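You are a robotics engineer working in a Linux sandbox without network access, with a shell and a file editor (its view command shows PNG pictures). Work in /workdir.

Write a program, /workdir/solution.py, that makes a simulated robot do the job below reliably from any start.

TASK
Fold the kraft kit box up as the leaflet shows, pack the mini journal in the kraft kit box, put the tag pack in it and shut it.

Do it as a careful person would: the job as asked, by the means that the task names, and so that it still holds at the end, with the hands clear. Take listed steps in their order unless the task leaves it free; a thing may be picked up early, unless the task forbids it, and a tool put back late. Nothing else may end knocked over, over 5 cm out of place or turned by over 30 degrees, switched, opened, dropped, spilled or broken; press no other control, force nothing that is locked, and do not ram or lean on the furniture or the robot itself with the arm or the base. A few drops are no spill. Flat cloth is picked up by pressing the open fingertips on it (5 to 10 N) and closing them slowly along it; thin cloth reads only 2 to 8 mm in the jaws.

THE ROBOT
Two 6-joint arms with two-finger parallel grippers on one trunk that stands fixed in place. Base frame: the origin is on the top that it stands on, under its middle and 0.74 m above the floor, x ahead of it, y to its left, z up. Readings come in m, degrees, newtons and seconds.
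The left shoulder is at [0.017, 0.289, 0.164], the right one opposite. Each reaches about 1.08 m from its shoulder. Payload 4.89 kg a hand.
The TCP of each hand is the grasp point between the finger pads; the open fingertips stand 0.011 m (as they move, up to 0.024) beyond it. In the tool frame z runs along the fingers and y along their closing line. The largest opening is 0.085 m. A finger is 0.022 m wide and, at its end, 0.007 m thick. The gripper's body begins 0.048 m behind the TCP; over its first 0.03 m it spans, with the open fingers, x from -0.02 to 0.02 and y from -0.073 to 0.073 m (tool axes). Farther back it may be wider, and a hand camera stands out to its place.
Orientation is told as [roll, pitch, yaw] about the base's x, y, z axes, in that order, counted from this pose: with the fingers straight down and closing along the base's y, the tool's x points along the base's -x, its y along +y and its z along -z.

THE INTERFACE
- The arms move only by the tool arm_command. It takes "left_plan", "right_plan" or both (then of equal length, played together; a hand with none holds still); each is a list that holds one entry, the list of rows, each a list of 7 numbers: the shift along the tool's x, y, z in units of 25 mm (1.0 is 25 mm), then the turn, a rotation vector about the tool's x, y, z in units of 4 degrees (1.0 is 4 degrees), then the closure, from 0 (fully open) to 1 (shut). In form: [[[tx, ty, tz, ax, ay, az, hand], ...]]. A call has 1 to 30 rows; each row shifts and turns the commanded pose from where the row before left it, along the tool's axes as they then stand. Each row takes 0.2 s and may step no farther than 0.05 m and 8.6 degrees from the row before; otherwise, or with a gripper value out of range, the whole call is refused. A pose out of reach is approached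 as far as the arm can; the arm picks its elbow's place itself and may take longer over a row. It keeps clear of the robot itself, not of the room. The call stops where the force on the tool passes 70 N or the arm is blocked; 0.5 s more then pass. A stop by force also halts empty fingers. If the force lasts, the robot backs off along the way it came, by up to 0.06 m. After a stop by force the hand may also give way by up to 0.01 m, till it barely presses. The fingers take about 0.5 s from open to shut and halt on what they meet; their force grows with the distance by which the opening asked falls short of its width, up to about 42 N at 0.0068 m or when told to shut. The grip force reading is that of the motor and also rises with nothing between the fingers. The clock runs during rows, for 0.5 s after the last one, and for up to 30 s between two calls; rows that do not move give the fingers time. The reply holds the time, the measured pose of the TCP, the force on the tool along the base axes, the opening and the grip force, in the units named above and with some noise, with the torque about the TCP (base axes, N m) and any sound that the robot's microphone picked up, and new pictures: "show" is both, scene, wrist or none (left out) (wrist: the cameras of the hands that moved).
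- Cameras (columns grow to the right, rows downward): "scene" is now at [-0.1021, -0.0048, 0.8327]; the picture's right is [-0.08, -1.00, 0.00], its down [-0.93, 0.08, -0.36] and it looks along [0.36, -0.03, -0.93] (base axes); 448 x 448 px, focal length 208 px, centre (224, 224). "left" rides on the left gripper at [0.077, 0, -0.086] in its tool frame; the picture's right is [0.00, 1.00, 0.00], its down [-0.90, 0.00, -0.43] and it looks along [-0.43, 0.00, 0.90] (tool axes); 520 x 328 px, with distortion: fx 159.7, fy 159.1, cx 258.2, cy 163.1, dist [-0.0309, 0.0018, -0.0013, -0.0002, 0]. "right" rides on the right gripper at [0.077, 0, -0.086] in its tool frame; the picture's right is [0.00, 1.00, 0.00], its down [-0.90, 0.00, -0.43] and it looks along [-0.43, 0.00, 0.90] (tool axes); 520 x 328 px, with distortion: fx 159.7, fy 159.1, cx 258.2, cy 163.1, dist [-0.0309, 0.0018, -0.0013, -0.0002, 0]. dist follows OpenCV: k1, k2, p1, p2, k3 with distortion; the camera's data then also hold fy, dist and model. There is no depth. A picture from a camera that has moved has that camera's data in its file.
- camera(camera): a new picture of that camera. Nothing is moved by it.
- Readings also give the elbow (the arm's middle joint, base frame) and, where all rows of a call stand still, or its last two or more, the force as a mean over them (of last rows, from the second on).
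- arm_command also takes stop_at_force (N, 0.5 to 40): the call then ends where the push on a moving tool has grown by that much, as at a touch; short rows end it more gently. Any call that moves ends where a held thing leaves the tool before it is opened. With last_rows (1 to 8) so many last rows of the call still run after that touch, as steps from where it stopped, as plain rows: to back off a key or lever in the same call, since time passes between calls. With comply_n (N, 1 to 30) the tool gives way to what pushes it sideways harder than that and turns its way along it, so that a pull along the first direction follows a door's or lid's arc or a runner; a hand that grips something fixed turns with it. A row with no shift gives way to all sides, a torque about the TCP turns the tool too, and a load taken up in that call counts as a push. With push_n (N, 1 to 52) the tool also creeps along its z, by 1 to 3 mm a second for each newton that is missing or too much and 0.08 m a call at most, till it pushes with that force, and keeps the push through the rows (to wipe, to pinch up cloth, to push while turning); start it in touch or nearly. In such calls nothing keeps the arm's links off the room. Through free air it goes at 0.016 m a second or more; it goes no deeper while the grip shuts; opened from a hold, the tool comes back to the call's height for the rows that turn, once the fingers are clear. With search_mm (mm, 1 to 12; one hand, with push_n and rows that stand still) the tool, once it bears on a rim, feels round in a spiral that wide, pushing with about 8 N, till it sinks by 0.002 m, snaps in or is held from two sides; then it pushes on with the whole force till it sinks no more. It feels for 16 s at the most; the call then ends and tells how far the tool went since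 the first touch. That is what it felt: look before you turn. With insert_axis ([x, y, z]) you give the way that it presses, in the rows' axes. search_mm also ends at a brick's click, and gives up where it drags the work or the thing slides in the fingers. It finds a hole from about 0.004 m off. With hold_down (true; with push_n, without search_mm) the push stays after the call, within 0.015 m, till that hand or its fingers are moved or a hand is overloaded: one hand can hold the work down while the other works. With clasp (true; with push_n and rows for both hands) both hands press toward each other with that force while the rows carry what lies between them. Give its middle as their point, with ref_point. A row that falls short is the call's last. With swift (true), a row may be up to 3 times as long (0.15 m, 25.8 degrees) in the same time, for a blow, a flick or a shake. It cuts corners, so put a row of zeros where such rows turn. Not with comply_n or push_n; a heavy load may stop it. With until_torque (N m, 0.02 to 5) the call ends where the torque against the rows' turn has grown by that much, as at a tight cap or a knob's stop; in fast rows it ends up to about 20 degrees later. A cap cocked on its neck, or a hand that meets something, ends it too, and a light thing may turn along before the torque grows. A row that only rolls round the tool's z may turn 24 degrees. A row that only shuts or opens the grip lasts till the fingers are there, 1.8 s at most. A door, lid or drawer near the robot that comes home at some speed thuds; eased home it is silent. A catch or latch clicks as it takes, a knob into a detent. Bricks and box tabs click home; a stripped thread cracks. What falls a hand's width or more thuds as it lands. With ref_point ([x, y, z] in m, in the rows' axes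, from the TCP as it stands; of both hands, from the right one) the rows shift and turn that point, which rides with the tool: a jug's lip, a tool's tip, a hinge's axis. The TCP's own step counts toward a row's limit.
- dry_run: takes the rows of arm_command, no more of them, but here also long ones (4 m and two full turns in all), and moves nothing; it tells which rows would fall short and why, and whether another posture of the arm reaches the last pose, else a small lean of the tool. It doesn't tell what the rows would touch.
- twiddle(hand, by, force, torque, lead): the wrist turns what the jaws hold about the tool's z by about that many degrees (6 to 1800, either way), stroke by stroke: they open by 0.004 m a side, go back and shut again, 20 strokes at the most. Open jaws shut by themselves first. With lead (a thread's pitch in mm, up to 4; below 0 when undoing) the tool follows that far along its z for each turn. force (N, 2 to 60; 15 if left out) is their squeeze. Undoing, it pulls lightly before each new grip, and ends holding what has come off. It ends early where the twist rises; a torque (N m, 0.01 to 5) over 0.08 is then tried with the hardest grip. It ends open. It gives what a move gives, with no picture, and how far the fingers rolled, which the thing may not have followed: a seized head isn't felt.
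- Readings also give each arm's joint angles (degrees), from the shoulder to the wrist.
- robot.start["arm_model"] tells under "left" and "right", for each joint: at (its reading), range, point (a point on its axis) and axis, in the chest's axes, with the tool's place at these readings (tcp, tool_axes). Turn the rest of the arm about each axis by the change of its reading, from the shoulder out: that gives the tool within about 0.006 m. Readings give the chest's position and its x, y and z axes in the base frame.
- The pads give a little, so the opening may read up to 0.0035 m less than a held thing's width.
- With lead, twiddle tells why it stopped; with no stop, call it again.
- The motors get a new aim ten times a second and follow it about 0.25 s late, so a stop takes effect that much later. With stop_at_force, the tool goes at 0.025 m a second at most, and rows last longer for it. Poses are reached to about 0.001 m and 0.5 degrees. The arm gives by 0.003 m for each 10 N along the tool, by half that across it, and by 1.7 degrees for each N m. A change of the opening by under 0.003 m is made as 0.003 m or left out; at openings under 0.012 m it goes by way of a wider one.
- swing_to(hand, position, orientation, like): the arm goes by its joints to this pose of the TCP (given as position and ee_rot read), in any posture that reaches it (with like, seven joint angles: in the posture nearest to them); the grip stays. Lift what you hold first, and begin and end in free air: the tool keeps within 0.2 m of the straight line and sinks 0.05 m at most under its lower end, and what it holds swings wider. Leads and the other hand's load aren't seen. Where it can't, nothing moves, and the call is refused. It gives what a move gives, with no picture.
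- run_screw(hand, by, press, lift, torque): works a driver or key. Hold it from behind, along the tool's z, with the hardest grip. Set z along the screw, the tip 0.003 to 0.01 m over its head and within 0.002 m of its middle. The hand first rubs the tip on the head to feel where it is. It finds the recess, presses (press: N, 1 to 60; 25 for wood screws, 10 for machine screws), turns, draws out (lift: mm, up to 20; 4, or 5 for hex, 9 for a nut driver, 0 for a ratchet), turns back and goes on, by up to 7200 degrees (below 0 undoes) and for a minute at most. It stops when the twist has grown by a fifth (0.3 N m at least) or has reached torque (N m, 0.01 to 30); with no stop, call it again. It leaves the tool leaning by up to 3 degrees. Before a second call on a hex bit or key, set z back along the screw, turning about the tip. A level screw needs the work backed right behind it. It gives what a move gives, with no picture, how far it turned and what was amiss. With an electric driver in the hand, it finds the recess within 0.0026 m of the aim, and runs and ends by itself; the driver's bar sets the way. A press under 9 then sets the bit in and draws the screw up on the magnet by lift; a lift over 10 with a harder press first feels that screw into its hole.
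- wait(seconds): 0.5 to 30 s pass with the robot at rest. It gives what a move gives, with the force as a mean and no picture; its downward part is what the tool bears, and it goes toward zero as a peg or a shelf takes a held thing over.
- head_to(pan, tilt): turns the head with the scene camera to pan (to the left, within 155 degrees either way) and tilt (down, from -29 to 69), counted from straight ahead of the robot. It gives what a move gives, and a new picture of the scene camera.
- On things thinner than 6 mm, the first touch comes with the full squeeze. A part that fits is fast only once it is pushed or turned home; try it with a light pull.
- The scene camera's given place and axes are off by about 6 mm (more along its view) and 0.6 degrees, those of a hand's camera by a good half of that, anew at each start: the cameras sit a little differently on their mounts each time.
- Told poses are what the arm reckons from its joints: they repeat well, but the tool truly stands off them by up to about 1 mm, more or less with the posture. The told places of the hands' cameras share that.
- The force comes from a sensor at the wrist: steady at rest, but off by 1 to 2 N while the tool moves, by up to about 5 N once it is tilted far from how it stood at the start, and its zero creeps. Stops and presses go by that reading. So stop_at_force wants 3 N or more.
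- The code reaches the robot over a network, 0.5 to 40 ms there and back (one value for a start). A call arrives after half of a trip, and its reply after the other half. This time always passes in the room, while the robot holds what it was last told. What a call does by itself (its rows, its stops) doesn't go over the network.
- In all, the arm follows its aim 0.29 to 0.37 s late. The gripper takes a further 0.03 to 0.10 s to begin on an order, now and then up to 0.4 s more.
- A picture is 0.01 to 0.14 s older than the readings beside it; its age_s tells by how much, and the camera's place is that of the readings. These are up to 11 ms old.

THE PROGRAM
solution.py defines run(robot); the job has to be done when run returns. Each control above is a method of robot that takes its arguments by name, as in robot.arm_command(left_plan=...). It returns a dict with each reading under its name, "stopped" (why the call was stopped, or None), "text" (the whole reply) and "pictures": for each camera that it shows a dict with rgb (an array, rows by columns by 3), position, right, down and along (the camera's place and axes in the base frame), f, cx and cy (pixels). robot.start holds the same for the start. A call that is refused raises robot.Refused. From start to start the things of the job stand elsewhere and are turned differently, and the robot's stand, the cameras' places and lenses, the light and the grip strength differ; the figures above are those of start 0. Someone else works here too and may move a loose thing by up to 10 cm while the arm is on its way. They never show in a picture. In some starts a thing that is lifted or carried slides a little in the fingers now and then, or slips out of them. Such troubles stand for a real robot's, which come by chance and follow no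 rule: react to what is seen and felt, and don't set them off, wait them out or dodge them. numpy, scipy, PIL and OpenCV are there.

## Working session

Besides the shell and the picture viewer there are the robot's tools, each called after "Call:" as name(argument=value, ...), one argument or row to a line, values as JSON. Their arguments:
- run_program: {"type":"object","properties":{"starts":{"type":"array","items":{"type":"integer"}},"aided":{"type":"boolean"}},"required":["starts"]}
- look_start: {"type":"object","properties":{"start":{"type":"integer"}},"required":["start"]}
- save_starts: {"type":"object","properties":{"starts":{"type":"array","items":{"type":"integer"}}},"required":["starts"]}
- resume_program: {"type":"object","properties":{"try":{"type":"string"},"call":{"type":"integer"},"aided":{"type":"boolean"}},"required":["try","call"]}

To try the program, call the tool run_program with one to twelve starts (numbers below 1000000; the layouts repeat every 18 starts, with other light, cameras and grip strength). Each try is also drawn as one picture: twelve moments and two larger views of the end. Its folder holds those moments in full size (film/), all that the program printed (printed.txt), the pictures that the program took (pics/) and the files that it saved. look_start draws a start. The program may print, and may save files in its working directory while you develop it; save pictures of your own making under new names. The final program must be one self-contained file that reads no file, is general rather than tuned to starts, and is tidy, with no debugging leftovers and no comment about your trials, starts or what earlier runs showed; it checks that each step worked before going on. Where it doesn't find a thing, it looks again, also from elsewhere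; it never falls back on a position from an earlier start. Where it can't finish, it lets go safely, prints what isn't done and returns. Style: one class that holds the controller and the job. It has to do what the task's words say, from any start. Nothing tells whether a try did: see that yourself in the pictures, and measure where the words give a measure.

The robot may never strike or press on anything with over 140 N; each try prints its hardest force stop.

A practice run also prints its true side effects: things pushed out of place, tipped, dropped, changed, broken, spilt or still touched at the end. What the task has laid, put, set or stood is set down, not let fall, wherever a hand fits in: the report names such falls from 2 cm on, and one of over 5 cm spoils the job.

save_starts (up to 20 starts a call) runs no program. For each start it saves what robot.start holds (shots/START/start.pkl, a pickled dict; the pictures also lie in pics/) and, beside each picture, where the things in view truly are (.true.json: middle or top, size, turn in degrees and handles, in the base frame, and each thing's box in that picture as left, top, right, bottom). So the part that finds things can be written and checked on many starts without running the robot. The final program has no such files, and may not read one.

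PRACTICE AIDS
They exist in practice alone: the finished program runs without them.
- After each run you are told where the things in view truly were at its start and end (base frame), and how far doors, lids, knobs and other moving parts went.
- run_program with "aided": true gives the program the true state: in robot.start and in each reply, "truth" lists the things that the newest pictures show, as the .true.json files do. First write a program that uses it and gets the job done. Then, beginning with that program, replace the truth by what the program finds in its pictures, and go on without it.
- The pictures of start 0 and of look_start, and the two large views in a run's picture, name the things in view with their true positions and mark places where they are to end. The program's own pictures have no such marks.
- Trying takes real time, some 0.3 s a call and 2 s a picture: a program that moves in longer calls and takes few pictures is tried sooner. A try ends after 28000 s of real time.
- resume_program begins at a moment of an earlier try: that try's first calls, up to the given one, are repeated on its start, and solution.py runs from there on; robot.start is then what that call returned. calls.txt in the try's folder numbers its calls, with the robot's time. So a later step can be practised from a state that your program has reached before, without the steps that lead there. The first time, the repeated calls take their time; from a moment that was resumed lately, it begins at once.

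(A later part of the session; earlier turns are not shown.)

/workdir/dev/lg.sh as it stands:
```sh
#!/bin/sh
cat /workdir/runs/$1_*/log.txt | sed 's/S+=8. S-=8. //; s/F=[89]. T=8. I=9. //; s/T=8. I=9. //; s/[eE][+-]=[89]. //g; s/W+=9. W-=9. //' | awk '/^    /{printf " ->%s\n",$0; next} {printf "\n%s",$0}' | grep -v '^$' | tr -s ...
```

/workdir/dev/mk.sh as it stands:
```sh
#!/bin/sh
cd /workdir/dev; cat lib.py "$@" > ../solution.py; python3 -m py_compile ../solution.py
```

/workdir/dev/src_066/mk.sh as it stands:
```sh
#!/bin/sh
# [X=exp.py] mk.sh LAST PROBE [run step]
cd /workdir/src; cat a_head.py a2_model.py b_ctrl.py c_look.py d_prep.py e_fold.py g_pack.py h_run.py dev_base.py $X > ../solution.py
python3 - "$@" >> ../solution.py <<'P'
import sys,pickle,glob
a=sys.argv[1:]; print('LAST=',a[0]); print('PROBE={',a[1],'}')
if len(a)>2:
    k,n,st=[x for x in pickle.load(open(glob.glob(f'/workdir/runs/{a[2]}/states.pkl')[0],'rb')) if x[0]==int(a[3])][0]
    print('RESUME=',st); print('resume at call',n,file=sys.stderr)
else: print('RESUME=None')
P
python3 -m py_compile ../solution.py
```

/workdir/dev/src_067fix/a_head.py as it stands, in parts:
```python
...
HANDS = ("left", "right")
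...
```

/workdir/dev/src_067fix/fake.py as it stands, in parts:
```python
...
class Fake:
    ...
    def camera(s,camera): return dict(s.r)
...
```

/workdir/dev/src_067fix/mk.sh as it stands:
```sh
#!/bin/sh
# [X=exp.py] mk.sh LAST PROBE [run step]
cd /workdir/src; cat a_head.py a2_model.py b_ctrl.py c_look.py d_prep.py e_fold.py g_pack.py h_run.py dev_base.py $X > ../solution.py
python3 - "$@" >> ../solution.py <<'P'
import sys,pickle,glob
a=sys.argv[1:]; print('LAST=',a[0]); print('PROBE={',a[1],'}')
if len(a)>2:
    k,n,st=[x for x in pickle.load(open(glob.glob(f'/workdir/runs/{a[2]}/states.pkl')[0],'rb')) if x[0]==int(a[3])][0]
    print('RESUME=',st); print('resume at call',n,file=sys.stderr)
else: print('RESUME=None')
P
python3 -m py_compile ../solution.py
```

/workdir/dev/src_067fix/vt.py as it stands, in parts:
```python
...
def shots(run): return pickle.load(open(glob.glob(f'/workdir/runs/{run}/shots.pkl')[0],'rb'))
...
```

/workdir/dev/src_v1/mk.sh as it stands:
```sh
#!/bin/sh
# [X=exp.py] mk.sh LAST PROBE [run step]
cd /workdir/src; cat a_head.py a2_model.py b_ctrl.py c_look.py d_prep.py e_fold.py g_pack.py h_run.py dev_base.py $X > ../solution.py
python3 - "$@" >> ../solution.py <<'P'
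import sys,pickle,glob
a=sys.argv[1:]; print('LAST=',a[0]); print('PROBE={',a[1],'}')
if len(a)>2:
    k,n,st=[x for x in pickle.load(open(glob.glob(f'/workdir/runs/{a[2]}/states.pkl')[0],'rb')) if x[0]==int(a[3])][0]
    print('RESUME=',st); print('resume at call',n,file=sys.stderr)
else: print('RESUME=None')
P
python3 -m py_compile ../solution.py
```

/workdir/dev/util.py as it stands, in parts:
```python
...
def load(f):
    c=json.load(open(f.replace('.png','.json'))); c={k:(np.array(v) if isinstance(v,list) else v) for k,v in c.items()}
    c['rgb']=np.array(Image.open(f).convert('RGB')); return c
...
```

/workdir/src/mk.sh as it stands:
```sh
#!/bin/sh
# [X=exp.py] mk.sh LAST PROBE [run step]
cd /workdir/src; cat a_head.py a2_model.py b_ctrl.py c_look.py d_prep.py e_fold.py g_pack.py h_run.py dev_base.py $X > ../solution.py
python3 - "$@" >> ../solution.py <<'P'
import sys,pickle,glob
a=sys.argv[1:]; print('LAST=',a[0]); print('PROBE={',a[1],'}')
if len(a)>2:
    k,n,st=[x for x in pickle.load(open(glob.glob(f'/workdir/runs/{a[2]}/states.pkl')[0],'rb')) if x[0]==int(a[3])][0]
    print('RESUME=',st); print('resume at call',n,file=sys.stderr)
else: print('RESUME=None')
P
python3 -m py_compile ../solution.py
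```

```bash
cd /workdir/src; cat g_pack.py h_run.py dev_base.py; cat ../lg.sh
```

```text
    # ---------------------------------------------------------------- packing and shutting

    def carry_in(self, name):
        """Picks a thing up by its long sides and sets it down on its seat in the box."""
        _, width, _ = ITEM_SIZE[name]
        self.find_item(name)
        if np.linalg.norm(self.items[name][:2] - self.parking_spot(self.nearer_hand(name))) > 45:
            self.park(name)
        hand, place = self.nearer_hand(name), self.items[name]
        self.travel(height=self.headroom(), **{OTHER[hand]: self.resting(OTHER[hand])})
        middle = wrist_roll_middle(hand, np.array([*place[:2], 0]), TOOL_DOWN)
        axes = tool_axes(middle + (place[2] - middle + 90) % 180 - 90)
        self.travel(**{hand: (np.array([*place[:2], 3.0]), axes, FULL_OPENING - 5)})
        self.grip(hand, width + 4)
        squeeze = width - 6
        if abs(self.grip(hand, squeeze) - width + 1) > 3:
            raise RuntimeError(f"the {name} is not between the fingers")

        self.load = (hand, self.aim[hand])
        seat = np.array(ITEM_SEAT[name])
        self.move(speed=90.0, **{hand: self.route(hand, self.at(*seat, CARRY, tool_axes(180), squeeze), CARRY)})
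        held, score = search_box(self.look(hand), self.mount_errors, name, self.box, CARRY - 3)
        if self.width(hand) < width - 4:
            raise RuntimeError(f"the {name} has slipped out of the fingers")
        if score > 0.45:  # it may sit off the middle of the fingers
            seat[0] += np.clip(seat[0] - held[0], -30, 30)
        self.move(speed=40.0, **{hand: [self.at(*seat, CARRY, tool_axes(180), squeeze)]})
        self.trim(hand)
        if self.move(guard=4.0, **{hand: [self.at(*seat, 14, tool_axes(180), squeeze)]}) and self.aim[hand][0][2] > 30:
            raise RuntimeError(f"the {name} has met the rim of the box")
        self.move(speed=8.0, guard=4.0, **{hand: [self.at(*seat, 4, tool_axes(180), squeeze)]})
        self.load = None
        self.grip(hand, width + 8)
        self.move(speed=80.0, **{hand: [self.raised(hand, 75)]})

    def slide_to_seat(self, name, place):
        """Slides a thing within the box with a fingertip on its top."""
        hand = "left" if ITEM_SEAT[name][1] > 0 else "right"
        self.take_wall(OTHER[hand], -50 * SIDE[hand], 24, 15)
        self.drag(hand, CARD + ITEM_SIZE[name][2], [
            self.at(x, y, 0, tool_axes(90 * SIDE[hand] + heading)) for x, y, heading in np.linspace(place, (*ITEM_SEAT[name], 0), 4)])
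        self.leave_wall(OTHER[hand])

    def pack(self, name):
        """Brings a thing into the box, till it is seen to lie clear of where the wings and the flap go."""
        for _ in range(5):
            views = self.look_at_box()
            place, score, level = max(((*search_box(views, self.mount_errors, name, self.box, level), level)
                                       for level in (CARD, 16.0, 29.0, 42.0)), key=lambda found: found[1])
            inside = score > 0.5 and abs(place[0]) < 70 and abs(place[1]) < 92
            extent = np.abs(on_table(place, item_faces(name)[0][0])).max(axis=0)
            if inside and level == CARD and extent[0] < 56 and extent[1] < 75 and abs(place[1] - ITEM_SEAT[name][1]) < 7:
                self.packed.add(name)
                return
            if inside:
                self.slide_to_seat(name, place)
            elif score > 0.5:
                self.items[name] = np.array([*on_table(self.box, (*place[:2], 0))[:2], self.box[2] + place[2]])
                self.park(name)
            else:
                self.bring_to(PACK_STATION)
                self.carry_in(name)
        raise RuntimeError(f"the {name} does not lie in its place")

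    def check_packing(self):
        for name in ITEM_SIZE:
            self.pack(name)

    def backstop(self, x, z, y=0.0):
        """Shut fingers behind the box, by the face that they turn to it."""
        return self.at(x - EDGE, y, z, tool_axes(180))

    def lid_angle(self):
        """From upright; the shut lid has 90 degrees."""
        return self.folds["back wall"] + self.folds["lid"] - 90

    def shut(self):
        """One finger pushes the lid over and keeps it down, while the other curls the flap in behind the front wall."""
        jaws = partial(self.jaws, 0)

        def astride(wall, lid, flap=None, inward=0.0, gap=0.0):
            x, z = -69 - 39 * cos(wall) + 128 * sin(lid), CARD / 2 + 39 * sin(wall) + 128 * cos(lid)
            slope = max(lid, 0.0)
            rear_x, rear_z = x - 18 * sin(slope) - 1.5 * cos(slope) - gap, z - 18 * cos(slope) + 1.5 * sin(slope)
            if flap is None:
                return jaws(rear_x, rear_z, rear_x + 80, rear_z)
            return jaws(rear_x, rear_z, x + 13 * sin(lid + flap) - 1.5 * cos(lid + flap) - inward,
                        z + 13 * cos(lid + flap) + 1.5 * sin(lid + flap))

        wall, lid = self.folds["back wall"], self.lid_angle()
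        swing = np.linspace((wall, lid), (min(90.0, wall + 0.55 * (42 - lid)), 42.0), 7)
        self.take_wall("left", 48, 27, 40)
        self.travel(height=self.headroom(), right=astride(wall, lid, gap=15))
        self.move(speed=80.0, right=[astride(*angles) for angles in swing])
        self.grip("left", 30.0)
        self.move(left=[self.backed("left", 90)] + [
            self.backstop(*spot) for spot in ((-40, 70, 150), (-105, 70, 130), (-105, 70), (-105, 15))])
        self.move(speed=25.0, left=[self.backstop(-69.5, 15)])
        self.move(speed=40.0, right=[astride(90, angle) for angle in (52, 61, 70)])
        for pose in ((70, 58, 0), (70, 80, 2), (72, 103, 4), (77, 103, 4), (81, 101, 3)):
            self.move(speed=25.0, spin=15.0, right=[astride(90, *pose)])
        self.move(speed=20.0, spin=15.0, right=[jaws(39, 56, 66, 49)])
        self.move(speed=20.0, spin=15.0, right=[jaws(39, 50, 90, 48), jaws(39, 42, 90, 36)])
        self.move(speed=10.0, right=[jaws(39, 41, 80, 36), jaws(39, 41, 71, 36)])  # squares the box against the backstop
        self.pause(5)
        self.move(speed=12.0, right=[jaws(39, 41, 79, 36), jaws(39, 52, 79, 47)])
        self.move(speed=40.0, right=[jaws(39, 90, 79, 90)], left=[self.backstop(-90, 20)])

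    def seat_lid(self):
        """Presses the lid's edge and the front wall's top down together, and checks that the lid stays there."""
        self.travel(height=self.headroom(), right=self.resting("right"), left=self.pin("left", 65, 0, level=70))
        self.move(speed=15.0, left=[self.pin("left", 65, 0, push=42, level=42)])
        self.pause(3)
        self.move(speed=20.0, left=[self.raised("left", 60)])
        self.look_at_box({"lid": 92.0})
        if self.lid_angle() < 85:
            raise RuntimeError("the lid stays ajar")
    # ---------------------------------------------------------------- the job

    def fold(self, station, action, goal):
        """Makes a fold at its station, and checks that its creases stay near the angles of the goal."""
        self.bring_to(station)
        try:
            action()
        except (RuntimeError, self.robot.Refused):
            self.let_go()
            self.look_at_box(goal)
            self.make_room()
            raise
        self.look_at_box(goal)
        for name, angle in goal.items():
            if self.folds[name] < angle - 13:
                raise RuntimeError(f"the {name} stays at {self.folds[name]:.0f} degrees")

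    def steps(self):
        def fold(station, action, *arguments, **goal):
            return partial(self.fold, station, partial(action, *arguments),
                           {name.replace("_", " "): angle for name, angle in goal.items()})

        return [
            ("find the things and make room for the folding", self.prepare),
            ("fold the right side up", fold(FRONT_STATION, self.fold_side, "right", right_side=85)),
            ("fold the left side up", fold(FRONT_STATION, self.fold_side, "left", left_side=85)),
            ("fold the right front ear in", fold(FRONT_STATION, self.fold_ear, "right", 1, right_front_ear=85, right_side=78)),
            ("fold the left front ear in", fold(FRONT_STATION, self.fold_ear, "left", 1, left_front_ear=85, left_side=78)),
            ("set the sides upright", fold(FRONT_STATION, self.straighten_sides, left_side=86, right_side=86)),
            ("fold the front wall up", fold(FRONT_STATION, self.raise_front_wall, front_wall=49, wall_top=62, inner_wall=10)),
            ("lock the inner wall", fold(FRONT_STATION, self.roll_inner_wall, front_wall=89)),
            ("fold the right back ear in", fold(BACK_STATION, self.fold_ear, "right", -1, right_back_ear=87, right_side=88)),
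            ("fold the left back ear in", fold(BACK_STATION, self.fold_ear, "left", -1, left_back_ear=87, left_side=88)),
            ("fold the back wall up", fold(BACK_STATION, self.raise_back_wall, back_wall=45)),
            ("fold the lid's right wing in", fold(BACK_STATION, self.fold_wing, "right", right_wing=96, back_wall=45)),
            ("fold the lid's left wing in", fold(BACK_STATION, self.fold_wing, "left", left_wing=96, back_wall=45)),
            ("fold the lid's flap in", fold(BACK_STATION, self.fold_flap, flap=56, back_wall=45)),
            ("pack the mini journal", partial(self.pack, "mini journal")),
            ("put the tag pack in", partial(self.pack, "tag pack")),
            ("make sure that both lie clear of the lid", self.check_packing),
            ("shut the box", fold(PACK_STATION, self.shut, back_wall=87, lid=92, flap=90)),
            ("press the lid home", self.seat_lid),
        ]

    def attempt(self, what, step):
        for _ in range(4):
            try:
                step()
                return True
            except (RuntimeError, self.robot.Refused) as trouble:
                print(f"Trying to {what}: {trouble}.")
                with contextlib.suppress(RuntimeError, self.robot.Refused):
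                    self.let_go()
        return False

    def do_job(self):
        steps = self.steps()
        while steps and self.attempt(*steps[0]):
            steps.pop(0)
        self.attempt("take the hands clear", lambda: self.travel(
            height=self.headroom(), **{hand: self.resting(hand) for hand in HANDS}))
        print("Not done: " + "; ".join(what for what, _ in steps) + "." if steps else "The box is folded, packed and shut.")


def run(robot):
    KitBoxPacker(robot).do_job()


import pickle,sys
SHORT={'right side':'S+','left side':'S-','right front ear':'E+','left front ear':'E-','front wall':'F','wall top':'T','inner wall':'I','right back ear':'e+','left back ear':'e-','back wall':'B','lid':'L','right lid wing':'W+','left lid wing':'W-','lid flap':'P'}
MINE={'left side':'S+','right side':'S-','left front ear':'E+','right front ear':'E-','front wall':'F','wall top':'T','inner wall':'I','left back ear':'e+','right back ear':'e-','back wall':'B','lid':'L','left wing':'W+','right wing':'W-','flap':'P'}
def f3(v,n=1): return '['+' '.join(f'{x:.{n}f}' for x in v)+']'
PROBE=()
ONCE=False
class Dev(KitBoxPacker):
    def __init__(s,robot):
        s.logf=open('log.txt','w'); s.vlog=open('moves.txt','w'); s.tr={}; s.now={}; s.shots=[]; s.n=0; s.states=[]; s.fits=[]
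        outer=s
        class Count:
            def __getattr__(_,k):
                a=getattr(robot,k)
                if k not in('arm_command','wait','camera','head_to','swing_to'): return a
                def f(**kw):
                    outer.n+=1; r=a(**kw)
                    if k=='camera': outer.take(r)
                    return r
                return f
        super().__init__(Count()); s.take(robot.start)
    def log(s,*a): print(f"{s.reply['t']:.0f}s",*a,file=s.logf,flush=True); print('##',*a,file=s.vlog,flush=True)
    def take(s,r):
        s.now={t['name']:t for t in r.get('truth',[])}; s.tr.update(s.now)
    def true_box(s):
        t=s.tr['kraft kit box']; ys=[t['yaw']-90]
        for q in s.now.values():
            off={'front wall':90,'back wall':-90,'lid':-90,'lid flap':-90,'left side':180,'right side':0}.get(q['name'][14:])
            if off is not None and 'axis' in q: ys.append(ys[0]+wrap(bearing(q['axis'])+off-ys[0]))
        return np.array([t['centre'][0]*1000,t['centre'][1]*1000,wrap(np.mean(ys[1:] or ys))])
    def true_item(s,n):
        t=s.tr[n]; return np.array([t['centre'][0]*1000,t['centre'][1]*1000,wrap(t['yaw']+90)])
    def angles(s,only=None):
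        a={n[14:]:t['now'] for n,t in s.tr.items() if 'now' in t}
        if only is None:
            seen=s.__dict__.setdefault('shown',{}); new={k:v for k,v in a.items() if abs(v-seen.get(k,0))>(8 if 'ear' in k else 2.5)}; seen.update(new)
            return ' '.join(f"{b}{new[k]:.0f}" for k,b in SHORT.items() if k in new)
        r=' '.join(f"{b}{a[k]:.0f}" for k,b in SHORT.items() if k in a and b[0] in only)
        if only=='FTI':
            A=np.cumsum([a.get(k,0) for k in('front wall','wall top','inner wall')]); r+=' tab'+f3([69+cos(A)@[39,7,40.4],1.5+sin(A)@[39,7,40.4]])
        return r
    def err(s,place=None):
        if 'kraft kit box' not in s.tr: return ''
        e=(s.box if place is None else place)-s.true_box(); return 'err'+f3([*(turn(-s.box[2])@[e[0],e[1],0])[:2],wrap(e[2])])
    def look(s,*c):
        v=super().look(*c); tag=sys._getframe(1).f_code.co_name
        s.shots.append(dict(tag=tag,step=s.step,pics=[(x.camera,x.picture) for x in v],truth=dict(s.tr),box=s.box,folds=dict(s.folds),mount=dict(s.mount_errors),t=s.reply['t']))
        return v
    def fit_box(s,views,place,shape,loose=()):
        r=super().fit_box(views,place,shape,loose); s.shots[-1].update(goal=loose,box=place); s.fits.append(r); return r
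    def look_at_box(s,goal=None):
        before=s.box.copy(); s.fits=[]
        try: return super().look_at_box(goal)
        finally: s.log(f' look',*[f'{f[0]:.2f}' for f in s.fits if f[1] is s.box],*[f'{MINE[n]}{s.folds[n]:.0f}' for n in goal or()],'moved',f3(s.box-before,0),s.err(),s.angles())
    def find_box(s,*a,**k):
        s.fits=[]; super().find_box(*a,**k); s.log(f' find_box {max(f[0] for f in s.fits):.2f}',f3(s.box,0),s.err())
    def note(s,r):
        super().note(r)
        if 'left the tool' in (r['stopped'] or ''):
            f=sys._getframe(1); names=[]
            while f: names.append(f.f_code.co_name+':'+str(f.f_lineno)); f=f.f_back
            s.log(' LEFT',r['stopped'][11:32],[n for n in names if not n.startswith(('move','grip','travel','<l'))][0],f3(r['left_wrist_force'],0))
        if 'click' in r['text'] and 'row' not in sys._getframe(1).f_locals and sys._getframe(1).f_code.co_name=='pause': s.log(' click in pause')
    def attempt(s,what,step):
        def logged():
            try: step()
            except Exception as e:
                s.log('FAIL',repr(e)[:200])
                if ONCE: raise SystemError
                raise
        return super().attempt(what,logged)
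    def calibrate(s):
        super().calibrate(); s.log(' calib',f3(s.mount_errors['left']),f3(s.mount_errors['right']),s.err())
    def spot_item(s,name,views):
        r=super().spot_item(name,views)
        if r and name in s.tr: e=s.items[name]-s.true_item(name); s.log(' ',name,f3(s.items[name],0),'err',f3([e[0],e[1],(e[2]+90)%180-90],0))
        else: s.log(' ',name,r and f3(s.items[name],0))
        return r
    def move(s,*a,**k):
        try: return super().move(*a,**k)
        finally:
            f=sys._getframe(1); names=[]
            while f: names.append(f.f_code.co_name); f=f.f_back
            names=[n for n in names if n not in('<lambda>','move')]
            name=names[0] if names[0] not in('travel','grip','descend','hold_bend') else next(n for n in names if n not in('travel','grip','descend','hold_bend'))+'.'+names[0]
            r=s.reply; t=f"{name} {r['t']:.0f}s"; B=turn(-s.box[2]) if s.box is not None else np.eye(3); O=np.array([*s.box[:2],0]) if s.box is not None else np.zeros(3)
            for h in HANDS:
                F=B@r.get(h+'_mean force',r[h+'_wrist_force'])
                if h in k:
                    p,R,w=s.measured(h); e=B@(p-s.aim[h][0])
                    t+=f" |{h[0].upper()} {f3(B@(p-O))}"+(f" e{f3(e)}" if np.linalg.norm(e)>1.2 else '')+(f" F{f3(F,0)}" if np.linalg.norm(F)>1.8 else '')+(f" w{w:.1f}" if .5<w<84 else '')
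                elif np.linalg.norm(F)>5: t+=f" |{h[0]}F{f3(F,0)}"
            x=[l[:170] for l in r['text'].split('\n') if not l.startswith(('t:','left_','right_','chest','head','left joints','right joints','pictures','truth','stops so far')) and l!='stopped: None']
            if name in PROBE and s.tr:
                s.robot.camera(camera='scene'); s.robot.camera(camera=next(h for h in HANDS if h in k)); t+=' -> '+s.angles(PROBE[name])+' '+s.err()
            if x: s.log(' !!',t,*x)
            else: print(t,file=s.vlog,flush=True)
    def state(s): return {k:getattr(s,k) for k in('box','folds','items','packed','mount_errors','calibrated','aim')}
    def dump(s): pickle.dump(s.shots,open('shots.pkl','wb')); pickle.dump(s.states,open('states.pkl','wb'))
_sb=search_box
def search_box(views,m,name,box,level):
    p,sc=_sb(views,m,name,box,level); s=DEV[0]; t=s.now.get(name)
    if sc>.5 or level>45: s.log(f'  inbox@{level:.0f}',f3(p,0),f'{sc:.2f}',t and 'true'+f3([*(turn(-box[2])@(np.array(t['centre'])*1000-[*box[:2],0])),(t['yaw']-box[2])%180-90],0))
    return p,sc
DEV=[]
def run(robot):
    s=Dev(robot); DEV.append(s); first=0
    if RESUME: first,st=pickle.loads(RESUME); s.__dict__.update(st)
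    try:
        for k,(what,step) in list(enumerate(s.steps()))[first:LAST+1]:
            s.step=k; s.states.append((k,s.n,pickle.dumps((k,s.state())))); s.log(f'[{k}] call {s.n}',what)
            if not s.attempt(what,step): s.log('GAVE UP'); break
        else: s.log('DONE',s.angles('SEFTIeBLWP'))
    except SystemError: pass
    finally: s.states.append((99,s.n,pickle.dumps((s.step+1,s.state())))); s.dump()
#!/bin/sh
# lg.sh RUN : compact logs
for d in /workdir/runs/$1*; do echo "== $(basename $d)"; python3 - $d/log.txt <<'Q'
import sys,re
out=''
for l in open(sys.argv[1]):
    l=re.sub(r'^\d+s ','',l.strip()).strip()
    m=re.match(r'\[(\d+)\] call (\d+)',l)
    if m: out+=f' [{m[1]}]'; continue
    m=re.match(r'look ?([\d.]*)(.*)moved \[(.*?)\] ?(?:err\[(.*?)\])?(.*)',l)
    if m:
        mv=[float(x) for x in m[3].split()]; er=[float(x) for x in (m[4] or '0').split()]
        out+=(f' {m[1] or "?"}' if float(m[1] or 0)<.62 else '')+(f' mv[{m[3]}]' if max(map(abs,mv))>3 else '')+(f' err[{m[4]}]' if max(map(abs,er))>2.4 else '')+(m[5] if m[4] else m[2].rstrip()); continue
    m=re.match(r'(mini journal|tag pack) (\[.*?\]|False)(?: err \[(.*)\])?',l)
    if m:
        e=[abs(float(x)) for x in (m[3] or '0').split()]
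        out+=f' {m[1][:3]}{m[2]}'+(f'err[{m[3]}]' if max(e)>4 else ''); continue
    if l.startswith('calib'): out+=' cal'+l[l.find('err'):][3:] if 'err' in l else ' cal'; continue
    if l.startswith('!!') and 'click' in l and 'stopped' not in l: out+=' click%d'%l.count('click'); continue
    if l.startswith('find_box'): out+=' fb'+l[8:]; continue
    out+=('\n  '+l[:260]+'\n ' if l.startswith(('!!','FAIL','DONE','GAVE')) else ' '+l)
print(out.rstrip())
Q
done
```

```bash
cd /workdir/src; ls -t x*.py | head -2; cat x6.py; cat ../runs/077*/moves.txt | head -30; cat ../runs/077*/log.txt; grep -n "def drag_box" -A22 ../dev/src_v1/d_prep.py
```

```text
x6.py
x5.py
class Dev(Dev):
    holding=False
    def hold_base(self):
        self.travel(height=self.headroom(), left=self.pin("left", -35, 45))
        self.move(speed=15.0, left=[self.pin("left", -35, 45, push=10)])
        self.note(self.robot.arm_command(left_plan=[[[0,0,0,0,0,0,1]]*5],push_n=33,hold_down=True))
        self.trim('left'); self.holding=True
    def note(self,r):
        super().note(r)
        if r['stopped'] and self.holding:
            self.robot.camera(camera='scene'); print(r['t'],r['stopped'][:40],r['left_wrist_force'],self.err(),self.robot.wait(seconds=1)['left_wrist_force']); raise SystemError
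    def move(self,*a,**k):
        was=self.holding and 'left' in k
        if was: self.holding=False; self.trim('left'); super().move(speed=40,left=[self.raised('left',20)]); self.trim('left')
        return super().move(*a,**k)
## [6] call 0 fold the front wall up
hold_base.travel 259s |L [-35.6 44.6 54.9]
hold_base.descend 261s |L [-34.8 44.8 11.9]
hold_base 262s |L [-34.4 45.1 5.0] e[0.6 0.1 2.2] F[-3 -0 6]
lift_front_edge.travel 268s |lF[-7 5 31] |R [176.8 -5.9 55.6] w27.3
lift_front_edge.descend 271s |lF[-6 4 31] |R [176.6 -4.7 5.0] w27.3
lift_front_edge 272s |lF[-6 4 31] |R [168.6 -4.8 0.9] F[-1 1 3] w27.6
lift_front_edge 274s |lF[-6 4 31] |R [167.4 -4.5 1.2] e[3.7 0.5 0.9] F[12 0 2] w27.3
lift_front_edge 276s |lF[-10 3 32] |R [165.3 -4.8 8.4] e[3.0 0.2 0.9] F[11 -1 1] w30.3
lift_front_edge 278s |lF[-10 3 32] |R [165.6 -7.2 8.0] e[3.0 -2.2 0.5] F[13 -6 2] w27.9
lift_front_edge 281s |lF[-10 3 32] |R [128.4 -5.1 53.9] F[5 -3 2] w27.6
##  LEFT row 10 (right hand):  note:1256 [-6 8 32]
##  !! raise_front_wall 283s |lF[-9 3 32] |R [78.7 -15.0 72.5] e[-48.8 -10.0 19.0] F[2 -0 0] stopped in row 10 (right hand): the held thing left the tool; the commanded pose is now the measured one
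## FAIL SystemError()
257s [6] call 0 fold the front wall up
283s  LEFT row 10 (right hand):  note:1256 [-6 8 32]
283s  !! raise_front_wall 283s |lF[-9 3 32] |R [78.7 -15.0 72.5] e[-48.8 -10.0 19.0] F[2 -0 0] stopped in row 10 (right hand): the held thing left the tool; the commanded pose is now the measured one
283s FAIL SystemError()
```

```bash
cd /workdir; ./lg.sh 070; grep -n "seat_lid" runs/070_start211/moves.txt; ls runs/070_start211 runs/070_start211/film
```

```text
== 070_start211
 [0] min[95 241 -85] tag[102 -229 -46]err[7 -1 -1] fb 0.61 [163 -42 167] err[-3.5 1.6 -0.1] min[293 275 -39]err[-6 -1 -1] tag[112 -280 -48]err[-3 5 0] tag[301 -305 -91]err[-1 6 0] fb 0.66 [181 -17 -120] err[0.7 4.2 -0.2] fb 0.68 [208 15 -35] err[3.4 -0.8 0.1] cal[-1.0 -0.2 -0.1] [1] S-88 E--23 e--23 [2] S+88 E+-23 e+-23 [3] S-80 E-86 [4] S+80 E+85 [5] S+88 S-88 [6] F52 T57 I16 [7] click2 F89 T94 I84 [8] e-87 [9] e+88 [10] [11] err[-2.7 0.2 0.4] T91 I88 W-96 [12] W+97 [13] err[-2.7 0.4 -0.3] [14] err[-2.8 0.2 -0.3] min[298 279 -37] inbox@48 [0 -34 0] 0.66 true[-2 -33 59 0] err[-2.8 0.3 -0.3] B44 P56 inbox@3 [-6 -33 0] 0.69 true[-5 -33 12 0] inbox@16 [-6 -28 0] 0.52 true[-5 -33 12 0] [15] err[-2.8 0.3 -0.3] tag[302 -311 -91] inbox@48 [-2 39 -3] 0.82 true[-3 39 58 0] err[-2.8 0.3 -0.3] inbox@3 [-4 39 0] 0.82 true[-5 38 11 0] inbox@16 [-3 27 -3] 0.59 true[-5 38 11 0] inbox@29 [-9 16 0] 0.51 true[-5 38 11 0] [16] err[-2.9 0.3 -0.3] inbox@3 [-6 -33 0] 0.70 true[-5 -34 12 0] inbox@16 [-6 -22 0] 0.58 true[-5 -34 12 0] err[-2.7 0.3 -0.3] inbox@3 [-4 39 0] 0.82 true[-5 38 11 0] inbox@16 [-6 27 0] 0.59 true[-5 38 11 0] inbox@29 [-9 16 0] 0.50 true[-5 38 11 0] [17] B87 L94 P85 [18]
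  DONE S+89 S-89 E+90 E-90 F89 T93 I87 e+89 e-89 B87 L94 W+96 W-96 P83
== 070_start218
 [0] min[193 -281 -63] tag[210 187 36] fb 0.84 [195 13 12] err[-0.1 1.6 0.2] min[269 -275 -75] min[300 -275 -79] tag[304 272 62] fb 0.70 [210 22 -35] err[-1.6 1.6 -0.0] cal[0.0 0.2 -0.3] [1] S-87 E--21 e--21 [2] S+88 E+-22 e+-22 [3] S-80 E-84 [4] S+80 E+84 [5] S+88 S-88 [6]
  !! raise_front_wall 284s |lF[-3 2 7] |R [39.2 -14.0 39.2] stops so far: 1, the hardest at 70 N stopped in row 15 (right hand): the force on the tool passed its limit at 70 N (the readings are from after the stop); the commanded pose is now the measured one
 
  !! let_go 285s |L [-33.9 45.8 5.4] F[-1 2 5] |R [39.3 -13.6 39.4] stops so far: 1, the hardest at 70 N
 
  !! let_go 287s |L [-36.3 58.5 52.9] |R [38.4 -13.8 88.8] stops so far: 1, the hardest at 70 N
 
  !! let_go 288s |L [-36.6 58.6 74.7] F[0 2 0] |R [38.5 -13.7 88.7] stops so far: 1, the hardest at 70 N
 
  !! look_at_box.travel 292s |L [-0.7 105.2 168.8] e[-0.7 0.2 -1.2] |R [0.2 -104.7 169.5] stops so far: 1, the hardest at 70 N
 
  !! overviews.travel 301s |L [-52.9 121.4 278.8] e[-0.9 0.1 -1.2] |R [122.7 -122.8 279.4] stops so far: 1, the hardest at 70 N
  fb 0.56 [152 73 -43] err[-0.8 -1.3 -0.7]
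  !! look_at_box.travel 330s |L [-0.6 104.8 169.0] |R [-0.2 -104.1 169.6] stops so far: 1, the hardest at 70 N
  mv[-59 52 -7] S+75 S-75 F46 T21
  !! find_item.travel 336s |R [353.4 -146.9 159.4] e[-0.2 1.1 -0.6] stops so far: 1, the hardest at 70 N
  min[301 -273 -79]
  !! find_item.travel 340s |L [-17.5 258.6 158.9] e[-0.8 -0.0 -1.1] stops so far: 1, the hardest at 70 N
  tag[303 273 62]
  FAIL RuntimeError('stopped in row 15 (right hand): the force on the tool passed its limit at 70 N (the readings are from after the stop); the commanded pose is now the measured one')
 
  !! let_go 343s |L [-17.5 258.6 158.9] |R [353.5 -146.7 159.4] stops so far: 1, the hardest at 70 N
 
  !! let_go 345s |L [-17.3 258.8 209.0] |R [353.2 -147.0 209.3] stops so far: 1, the hardest at 70 N
 
  !! let_go 346s |L [-17.5 258.8 209.0] |R [353.3 -146.9 209.3] stops so far: 1, the hardest at 70 N
 
  FAIL RuntimeError('no two edges of the blank are in reach')
 
  !! let_go 347s |L [-17.5 258.8 209.0] |R [353.3 -146.9 209.3] stops so far: 1, the hardest at 70 N
 
  !! let_go 349s |L [-17.4 258.6 259.0] |R [353.7 -146.9 259.0] stops so far: 1, the hardest at 70 N
 
  !! let_go 350s |L [-17.4 258.6 258.8] |R [353.7 -146.9 258.9] stops so far: 1, the hardest at 70 N
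 
  FAIL RuntimeError('no two edges of the blank are in reach')
 
  !! let_go 351s |L [-17.5 258.6 258.8] |R [353.7 -146.9 258.9] stops so far: 1, the hardest at 70 N
 
  !! let_go 353s |L [-17.6 258.3 308.8] |R [353.6 -147.0 309.2] stops so far: 1, the hardest at 70 N
 
  !! let_go 354s |L [-17.6 258.3 308.8] |R [353.9 -146.9 309.1] stops so far: 1, the hardest at 70 N
 
  FAIL RuntimeError('no two edges of the blank are in reach')
 
  !! let_go 355s |L [-17.6 258.3 308.8] |R [353.8 -147.0 309.1] stops so far: 1, the hardest at 70 N
 
  !! let_go 356s |L [-17.6 259.1 358.3] |R [353.4 -147.1 358.6] stops so far: 1, the hardest at 70 N
 
  !! let_go 357s |L [-17.7 259.0 358.4] |R [353.4 -147.0 358.5] stops so far: 1, the hardest at 70 N
 
  GAVE UP
== 070_start221
 [0] min[188 -266 -53]err[-0 -5 -1] tag[160 244 -18] fb 0.59 [181 -82 -10] err[-1.0 0.6 -0.3] min[310 -310 -80] tag[301 269 10] fb 0.65 [210 20 -35] err[-0.8 0.7 0.2] cal[-0.5 0.2 0.1] [1] S-88 E--24 e--24 [2] S+87 E+-19 e+-19 [3] S-80 E-85 [4] S+79 E+84 [5] S+87 S-88 [6] F52 T57 I16 [7] click2 F89 T92 I87 [8] e-86 [9] e+88 [10] [11] err[-2.6 0.5 0.1] T89 I90 W-98 [12] W+96 [13] [14] min[307 -310 -80] inbox@48 [-2 -32 0] 0.73 true[-3 -32 59 0] B44 P56 inbox@3 [-6 -34 3] 0.68 true[-4 -33 12 0] inbox@16 [-4 -38 0] 0.57 true[-4 -33 12 0] [15] tag[299 269 10] inbox@48 [-3 39 0] 0.81 true[-3 38 59 0] inbox@3 [-3 38 0] 0.83 true[-3 37 11 0] inbox@16 [-4 27 0] 0.59 true[-3 37 11 0] inbox@29 [-8 16 0] 0.52 true[-3 37 11 0] [16] inbox@3 [-4 -36 0] 0.68 true[-5 -35 12 0] inbox@16 [-6 -44 0] 0.59 true[-5 -35 12 0] inbox@3 [-3 38 0] 0.83 true[-3 37 11 0] inbox@16 [-4 27 0] 0.59 true[-3 37 11 0] inbox@29 [-3 16 -3] 0.52 true[-3 37 11 0] [17] B87 L94 P86 [18] T92
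  DONE S+89 S-89 E+90 E-90 F89 T92 I89 e+89 e-89 B87 L94 W+96 W-98 P83
== 070_start228
 [0] min[109 -189 53] tag[206 346 13]err[-4 -5 -2] fb 0.50 [213 58 -36] err[-3.4 -6.7 -0.3] min[303 -278 15] tag[305 294 12] fb 0.51 [212 42 -40] err[-2.5 -6.6 -0.3] fb 0.49 [207 18 -37] err[-2.7 -7.2 -0.5] cal[-0.4 -0.2 -0.2] [1] S-87 E--19 e--19 [2] S+87 E+-21 e+-21 [3] S-79 E-85 [4] S+80 E+84 [5] S+88 S-87 [6] F52 T56 I14 [7] click2 F89 T88 I91 [8] e-86 [9] e+88 [10] T85 I94 [11] err[-2.5 -0.1 -0.1] W-98 [12] T81 I98 W+94 [13] [14] min[302 -275 15] inbox@48 [-2 -32 0] 0.68 true[-3 -32 59 -0] B45 P56 inbox@3 [-4 -34 0] 0.70 true[-5 -33 12 -0] inbox@16 [-4 -39 0] 0.56 true[-5 -33 12 -0] [15] tag[308 289 12] inbox@48 [-2 39 0] 0.84 true[-2 39 58 -0] inbox@3 [-4 38 0] 0.81 true[-5 37 11 -0] inbox@16 [-3 44 3] 0.60 true[-5 37 11 -0] inbox@29 [-9 16 0] 0.53 true[-5 37 11 -0] [16] inbox@3 [-6 -34 0] 0.70 true[-6 -34 12 -0] inbox@16 [-6 -24 0] 0.59 true[-6 -34 12 -0] inbox@3 [-4 38 0] 0.81 true[-5 37 11 -0] inbox@16 [-3 44 3] 0.60 true[-5 37 11 -0] inbox@29 [-9 16 0] 0.53 true[-5 37 11 -0] [17] B88 L93 P86 [18] T86 I95
  DONE S+89 S-89 E+90 E-90 F89 T86 I95 e+89 e-89 B87 L94 W+94 W-98 P84
321:seat_lid.travel 880s |L [66.1 -0.4 78.7] |R [141.5 -170.1 158.5] e[-0.9 -0.2 -1.5]
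322:seat_lid 883s |L [67.6 0.4 43.9] e[2.6 0.4 11.7] F[-2 -1 28]
323:seat_lid 889s |L [66.3 0.4 59.5] e[1.3 0.4 -0.5]
runs/070_start211:
calls.txt
film
film.png
log.txt
moves.txt
pics
printed.txt
shots.pkl
solution.py
states.pkl

runs/070_start211/film:
00_0s.png
01_39s.png
02_71s.png
03_116s.png
04_151s.png
05_218s.png
06_274s.png
07_379s.png
08_473s.png
09_656s.png
10_772s.png
11_893s.png
```

```bash
cd /workdir; tail -32 runs/070_start211/moves.txt; tail -12 runs/070_start211/calls.txt | cut -c1-200; ls dev; grep -n "def drag" -A25 dev/src_v1/*.py | head -80
```

```text
##   inbox@3 [-4 39 0] 0.82 true[-5 38 11 0]
##   inbox@16 [-6 27 0] 0.59 true[-5 38 11 0]
##   inbox@29 [-9 16 0] 0.50 true[-5 38 11 0]
## [17] call 366 shut the box
take_wall.travel 815s |L [64.7 80.4 66.8] e[-0.8 0.2 1.5] F[1 -0 2] w29.6
take_wall.descend 818s |L [65.6 47.5 27.3] F[-0 0 4] w29.6
take_wall.grip 820s |L [65.4 47.2 27.1] F[-0 -1 3] w10.1
shut.travel 823s |R [-162.1 0.1 103.5] w80.3
shut 827s |R [43.4 0.2 123.4] w80.3
shut.grip 829s |L [65.6 47.7 26.6] F[1 -0 2] w30.4
shut 835s |L [-116.4 -0.2 15.1]
shut 838s |L [-80.5 -0.4 14.6]
shut 840s |R [73.6 0.5 79.5] F[0 -0 2] w80.3
shut 842s |R [48.2 0.3 78.8] w29.3
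shut 844s |R [46.4 0.7 77.6] e[1.0 0.7 1.0] F[5 -1 1] w23.0
shut 846s |lF[-8 -0 0] |R [44.4 0.6 72.7] e[1.1 0.6 1.1] F[8 1 2] w19.1
shut 848s |lF[-7 -0 0] |R [46.6 0.6 61.8] e[1.1 0.6 0.3] F[8 -0 0] w18.7
shut 849s |lF[-6 0 0] |R [48.1 0.3 53.5] F[7 0 0] w18.7
shut 852s |R [51.3 0.2 52.8] e[-1.2 0.2 0.3] w28.9
shut 854s |R [63.4 0.1 38.3] e[-1.1 0.1 -0.7] w50.7
shut 856s |R [54.9 -0.2 37.7] F[4 0 -0] w33.1
shut 864s |R [57.7 -0.2 48.7] e[-1.3 -0.2 -0.8] w41.0
shut 865s |L [-100.1 -0.9 19.8] e[0.9 -0.9 -0.2] |R [57.9 -0.4 89.5] e[-1.1 -0.4 -0.5] w41.0
look_at_box.travel 871s |L [1.2 104.6 169.8] e[1.2 -0.4 -0.2] |R [-1.1 -105.2 169.2] e[-1.1 -0.2 -0.8]
##  look 0.95 B88 L91 P90 moved [2 -1 -0] err[-1.4 -0.0 0.3] B87 L94 P85
## [18] call 391 press the lid home
seat_lid.travel 880s |L [66.1 -0.4 78.7] |R [141.5 -170.1 158.5] e[-0.9 -0.2 -1.5]
seat_lid 883s |L [67.6 0.4 43.9] e[2.6 0.4 11.7] F[-2 -1 28]
seat_lid 889s |L [66.3 0.4 59.5] e[1.3 0.4 -0.5]
look_at_box.travel 892s |L [1.4 105.7 169.5] e[1.4 0.7 -0.5] |R [-1.0 -105.7 168.4] e[-1.0 -0.7 -1.6]
##  look 0.96 L91 moved [0 0 -0] err[-1.2 0.3 0.3] 
## DONE S+89 S-89 E+90 E-90 F89 T93 I87 e+89 e-89 B87 L94 W+96 W-96 P83
388 870.9 s arm_command
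389 871.9 s wait
390 871.9 s camera
391 872.0 s camera
392 879.5 s arm_command
393 883.4 s arm_command
394 887.0 s wait
395 889.0 s arm_command
396 891.7 s arm_command
397 892.7 s wait
398 892.8 s camera
399 892.8 s camera
e1.py
e10.py
e11.py
e12.py
e13.py
e14.py
e15.py
e16.py
e17.py
e18.py
e2.py
e3.py
e4.py
e5.py
e6.py
e7.py
e8.py
e9.py
e_fold_v2.py
g_pack_v2.py
lg.sh
lib.py
mk.sh
solution_067.py
src_066
src_067fix
src_v1
st1.py
st2.py
st3.py
t.py
top.py
util.py
```

View /workdir/runs/070_start211/film.png

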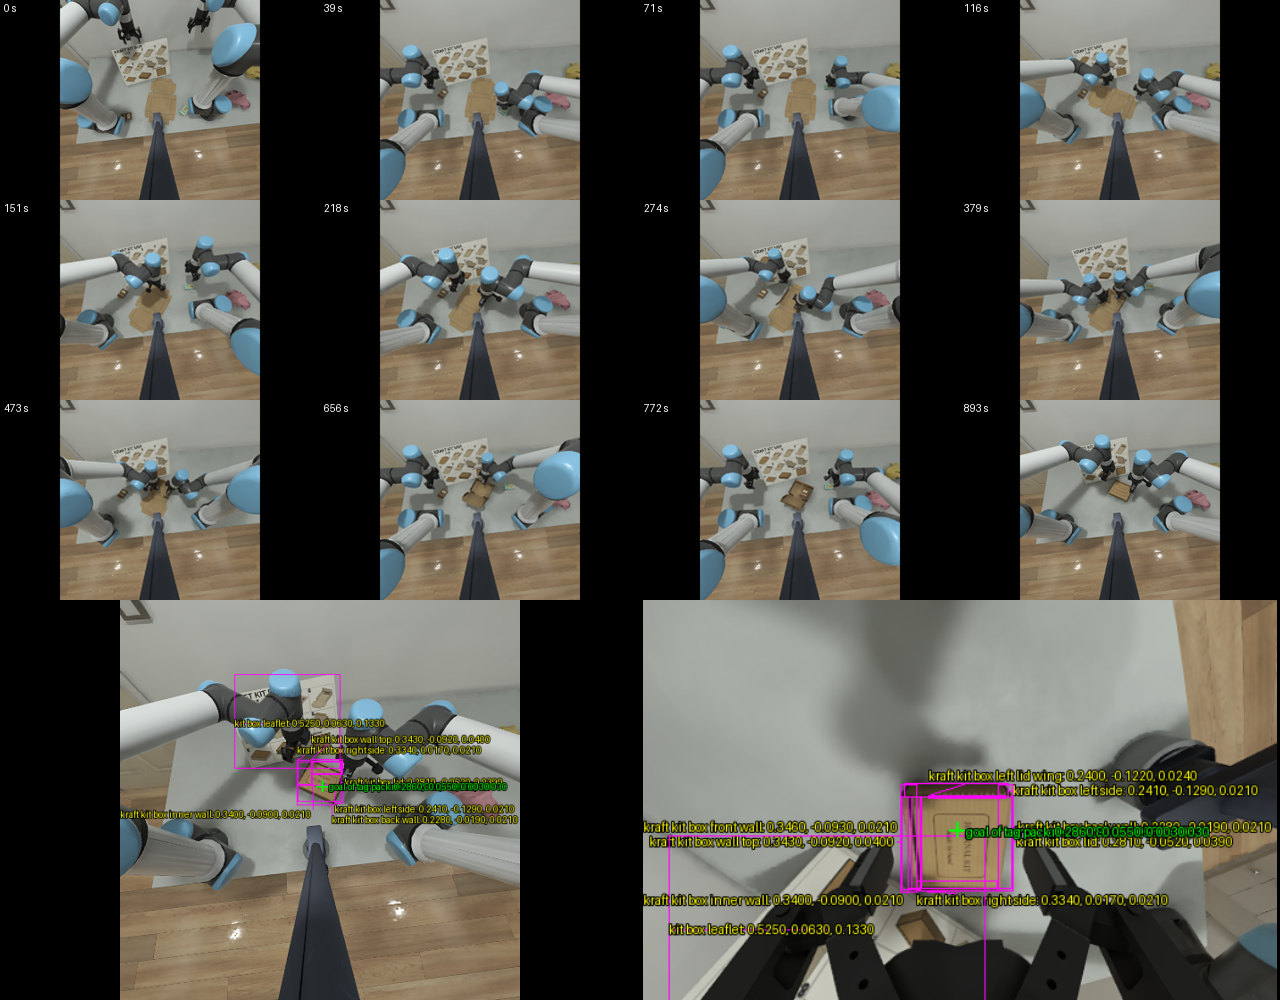

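```bash
cd /workdir; python3 - <<'P'
import pickle
S=pickle.load(open('runs/070_start211/shots.pkl','rb'))
last=None
for s in S:
    t=s['truth'].get('kit box leaflet')
    k=t and (tuple(t['centre']),t['yaw'])
    if k!=last: print(s['step'],s['tag'],s['t'],{a:b for a,b in t.items() if a!='box'})
    last=k
print([ (s['step'],round(s['t'])) for s in S[-6:]])
import cv2,numpy as np
ims=[]
for s in S[-3:]:
    ims.append(np.hstack([p['rgb'] for c,p in s['pics']]))
cv2.imwrite('/tmp/a.png',np.vstack(ims)[...,::-1])
P
```

```text
0 overviews 5.3 {'name': 'kit box leaflet', 'centre': [0.511, 0.06, 0.133], 'size': [0.42, 0.193, 0.265], 'yaw': -78.0, 'tilt': 0, 'foot_top_z': [0.0, 0.265]}
18 look_at_box 892.7 {'name': 'kit box leaflet', 'centre': [0.525, 0.063, 0.133], 'size': [0.42, 0.193, 0.265], 'yaw': -80.0, 'tilt': 0, 'foot_top_z': [0.0, 0.265]}
[(15, 785), (15, 800), (16, 805), (16, 810), (17, 872), (18, 893)]
```

View /tmp/a.png

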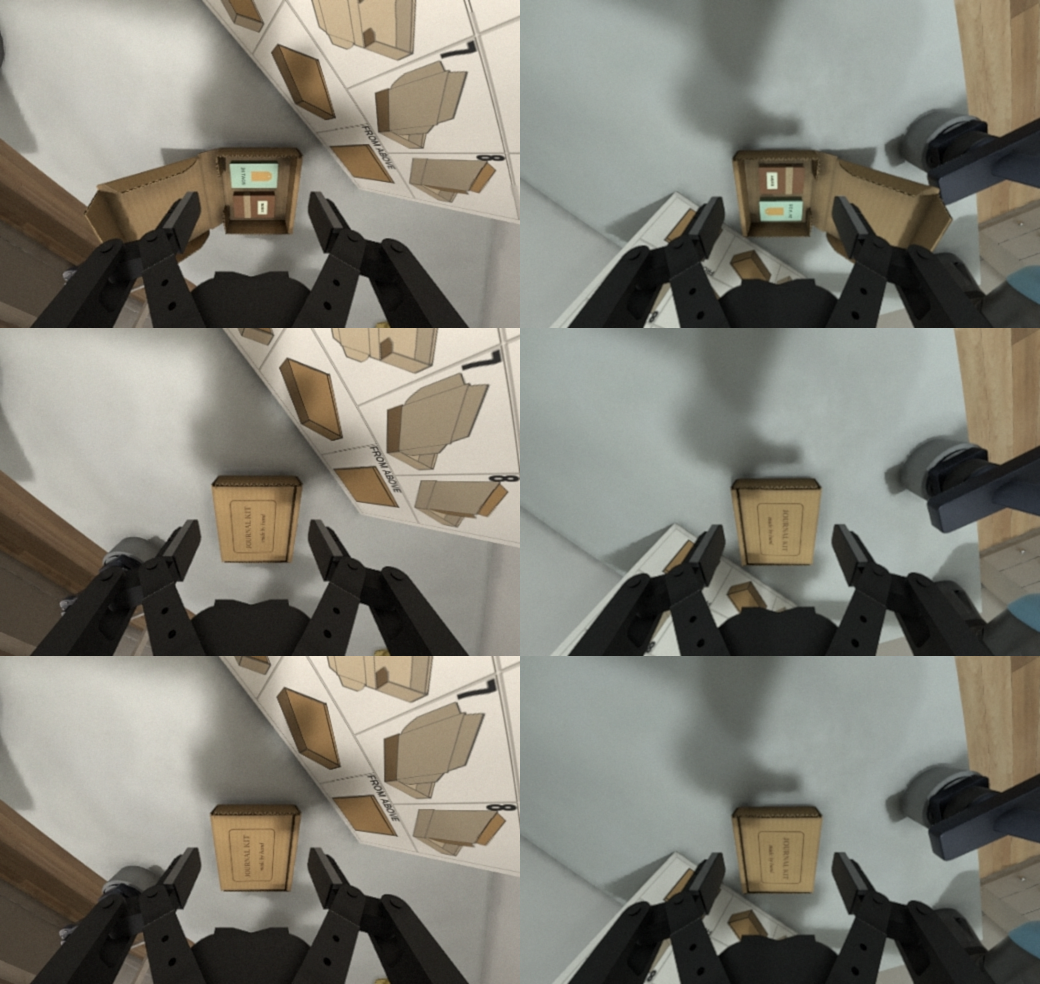

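```bash
cd /workdir/src; cat > x7.py <<'P'
class Dev(Dev):
    def move(self,*a,**k):
        paths={h:k.pop(h) for h in HANDS if h in k}
        n=max(map(len,paths.values()))
        for i in range(n):
            r=super().move(*a,**k,**{h:[p[min(i,len(p)-1)]] for h,p in paths.items()})
            self.robot.camera(camera='scene'); t=self.tr['kit box leaflet']
            print(i,list(paths),t['centre'],t['yaw'],self.reply['left_position'],self.reply['left_joint angles'],self.reply['left_wrist_force'])
        return r
P
X=x7.py sh mk.sh 18 "" 070_start211 18
```

```text
resume at call 391
```

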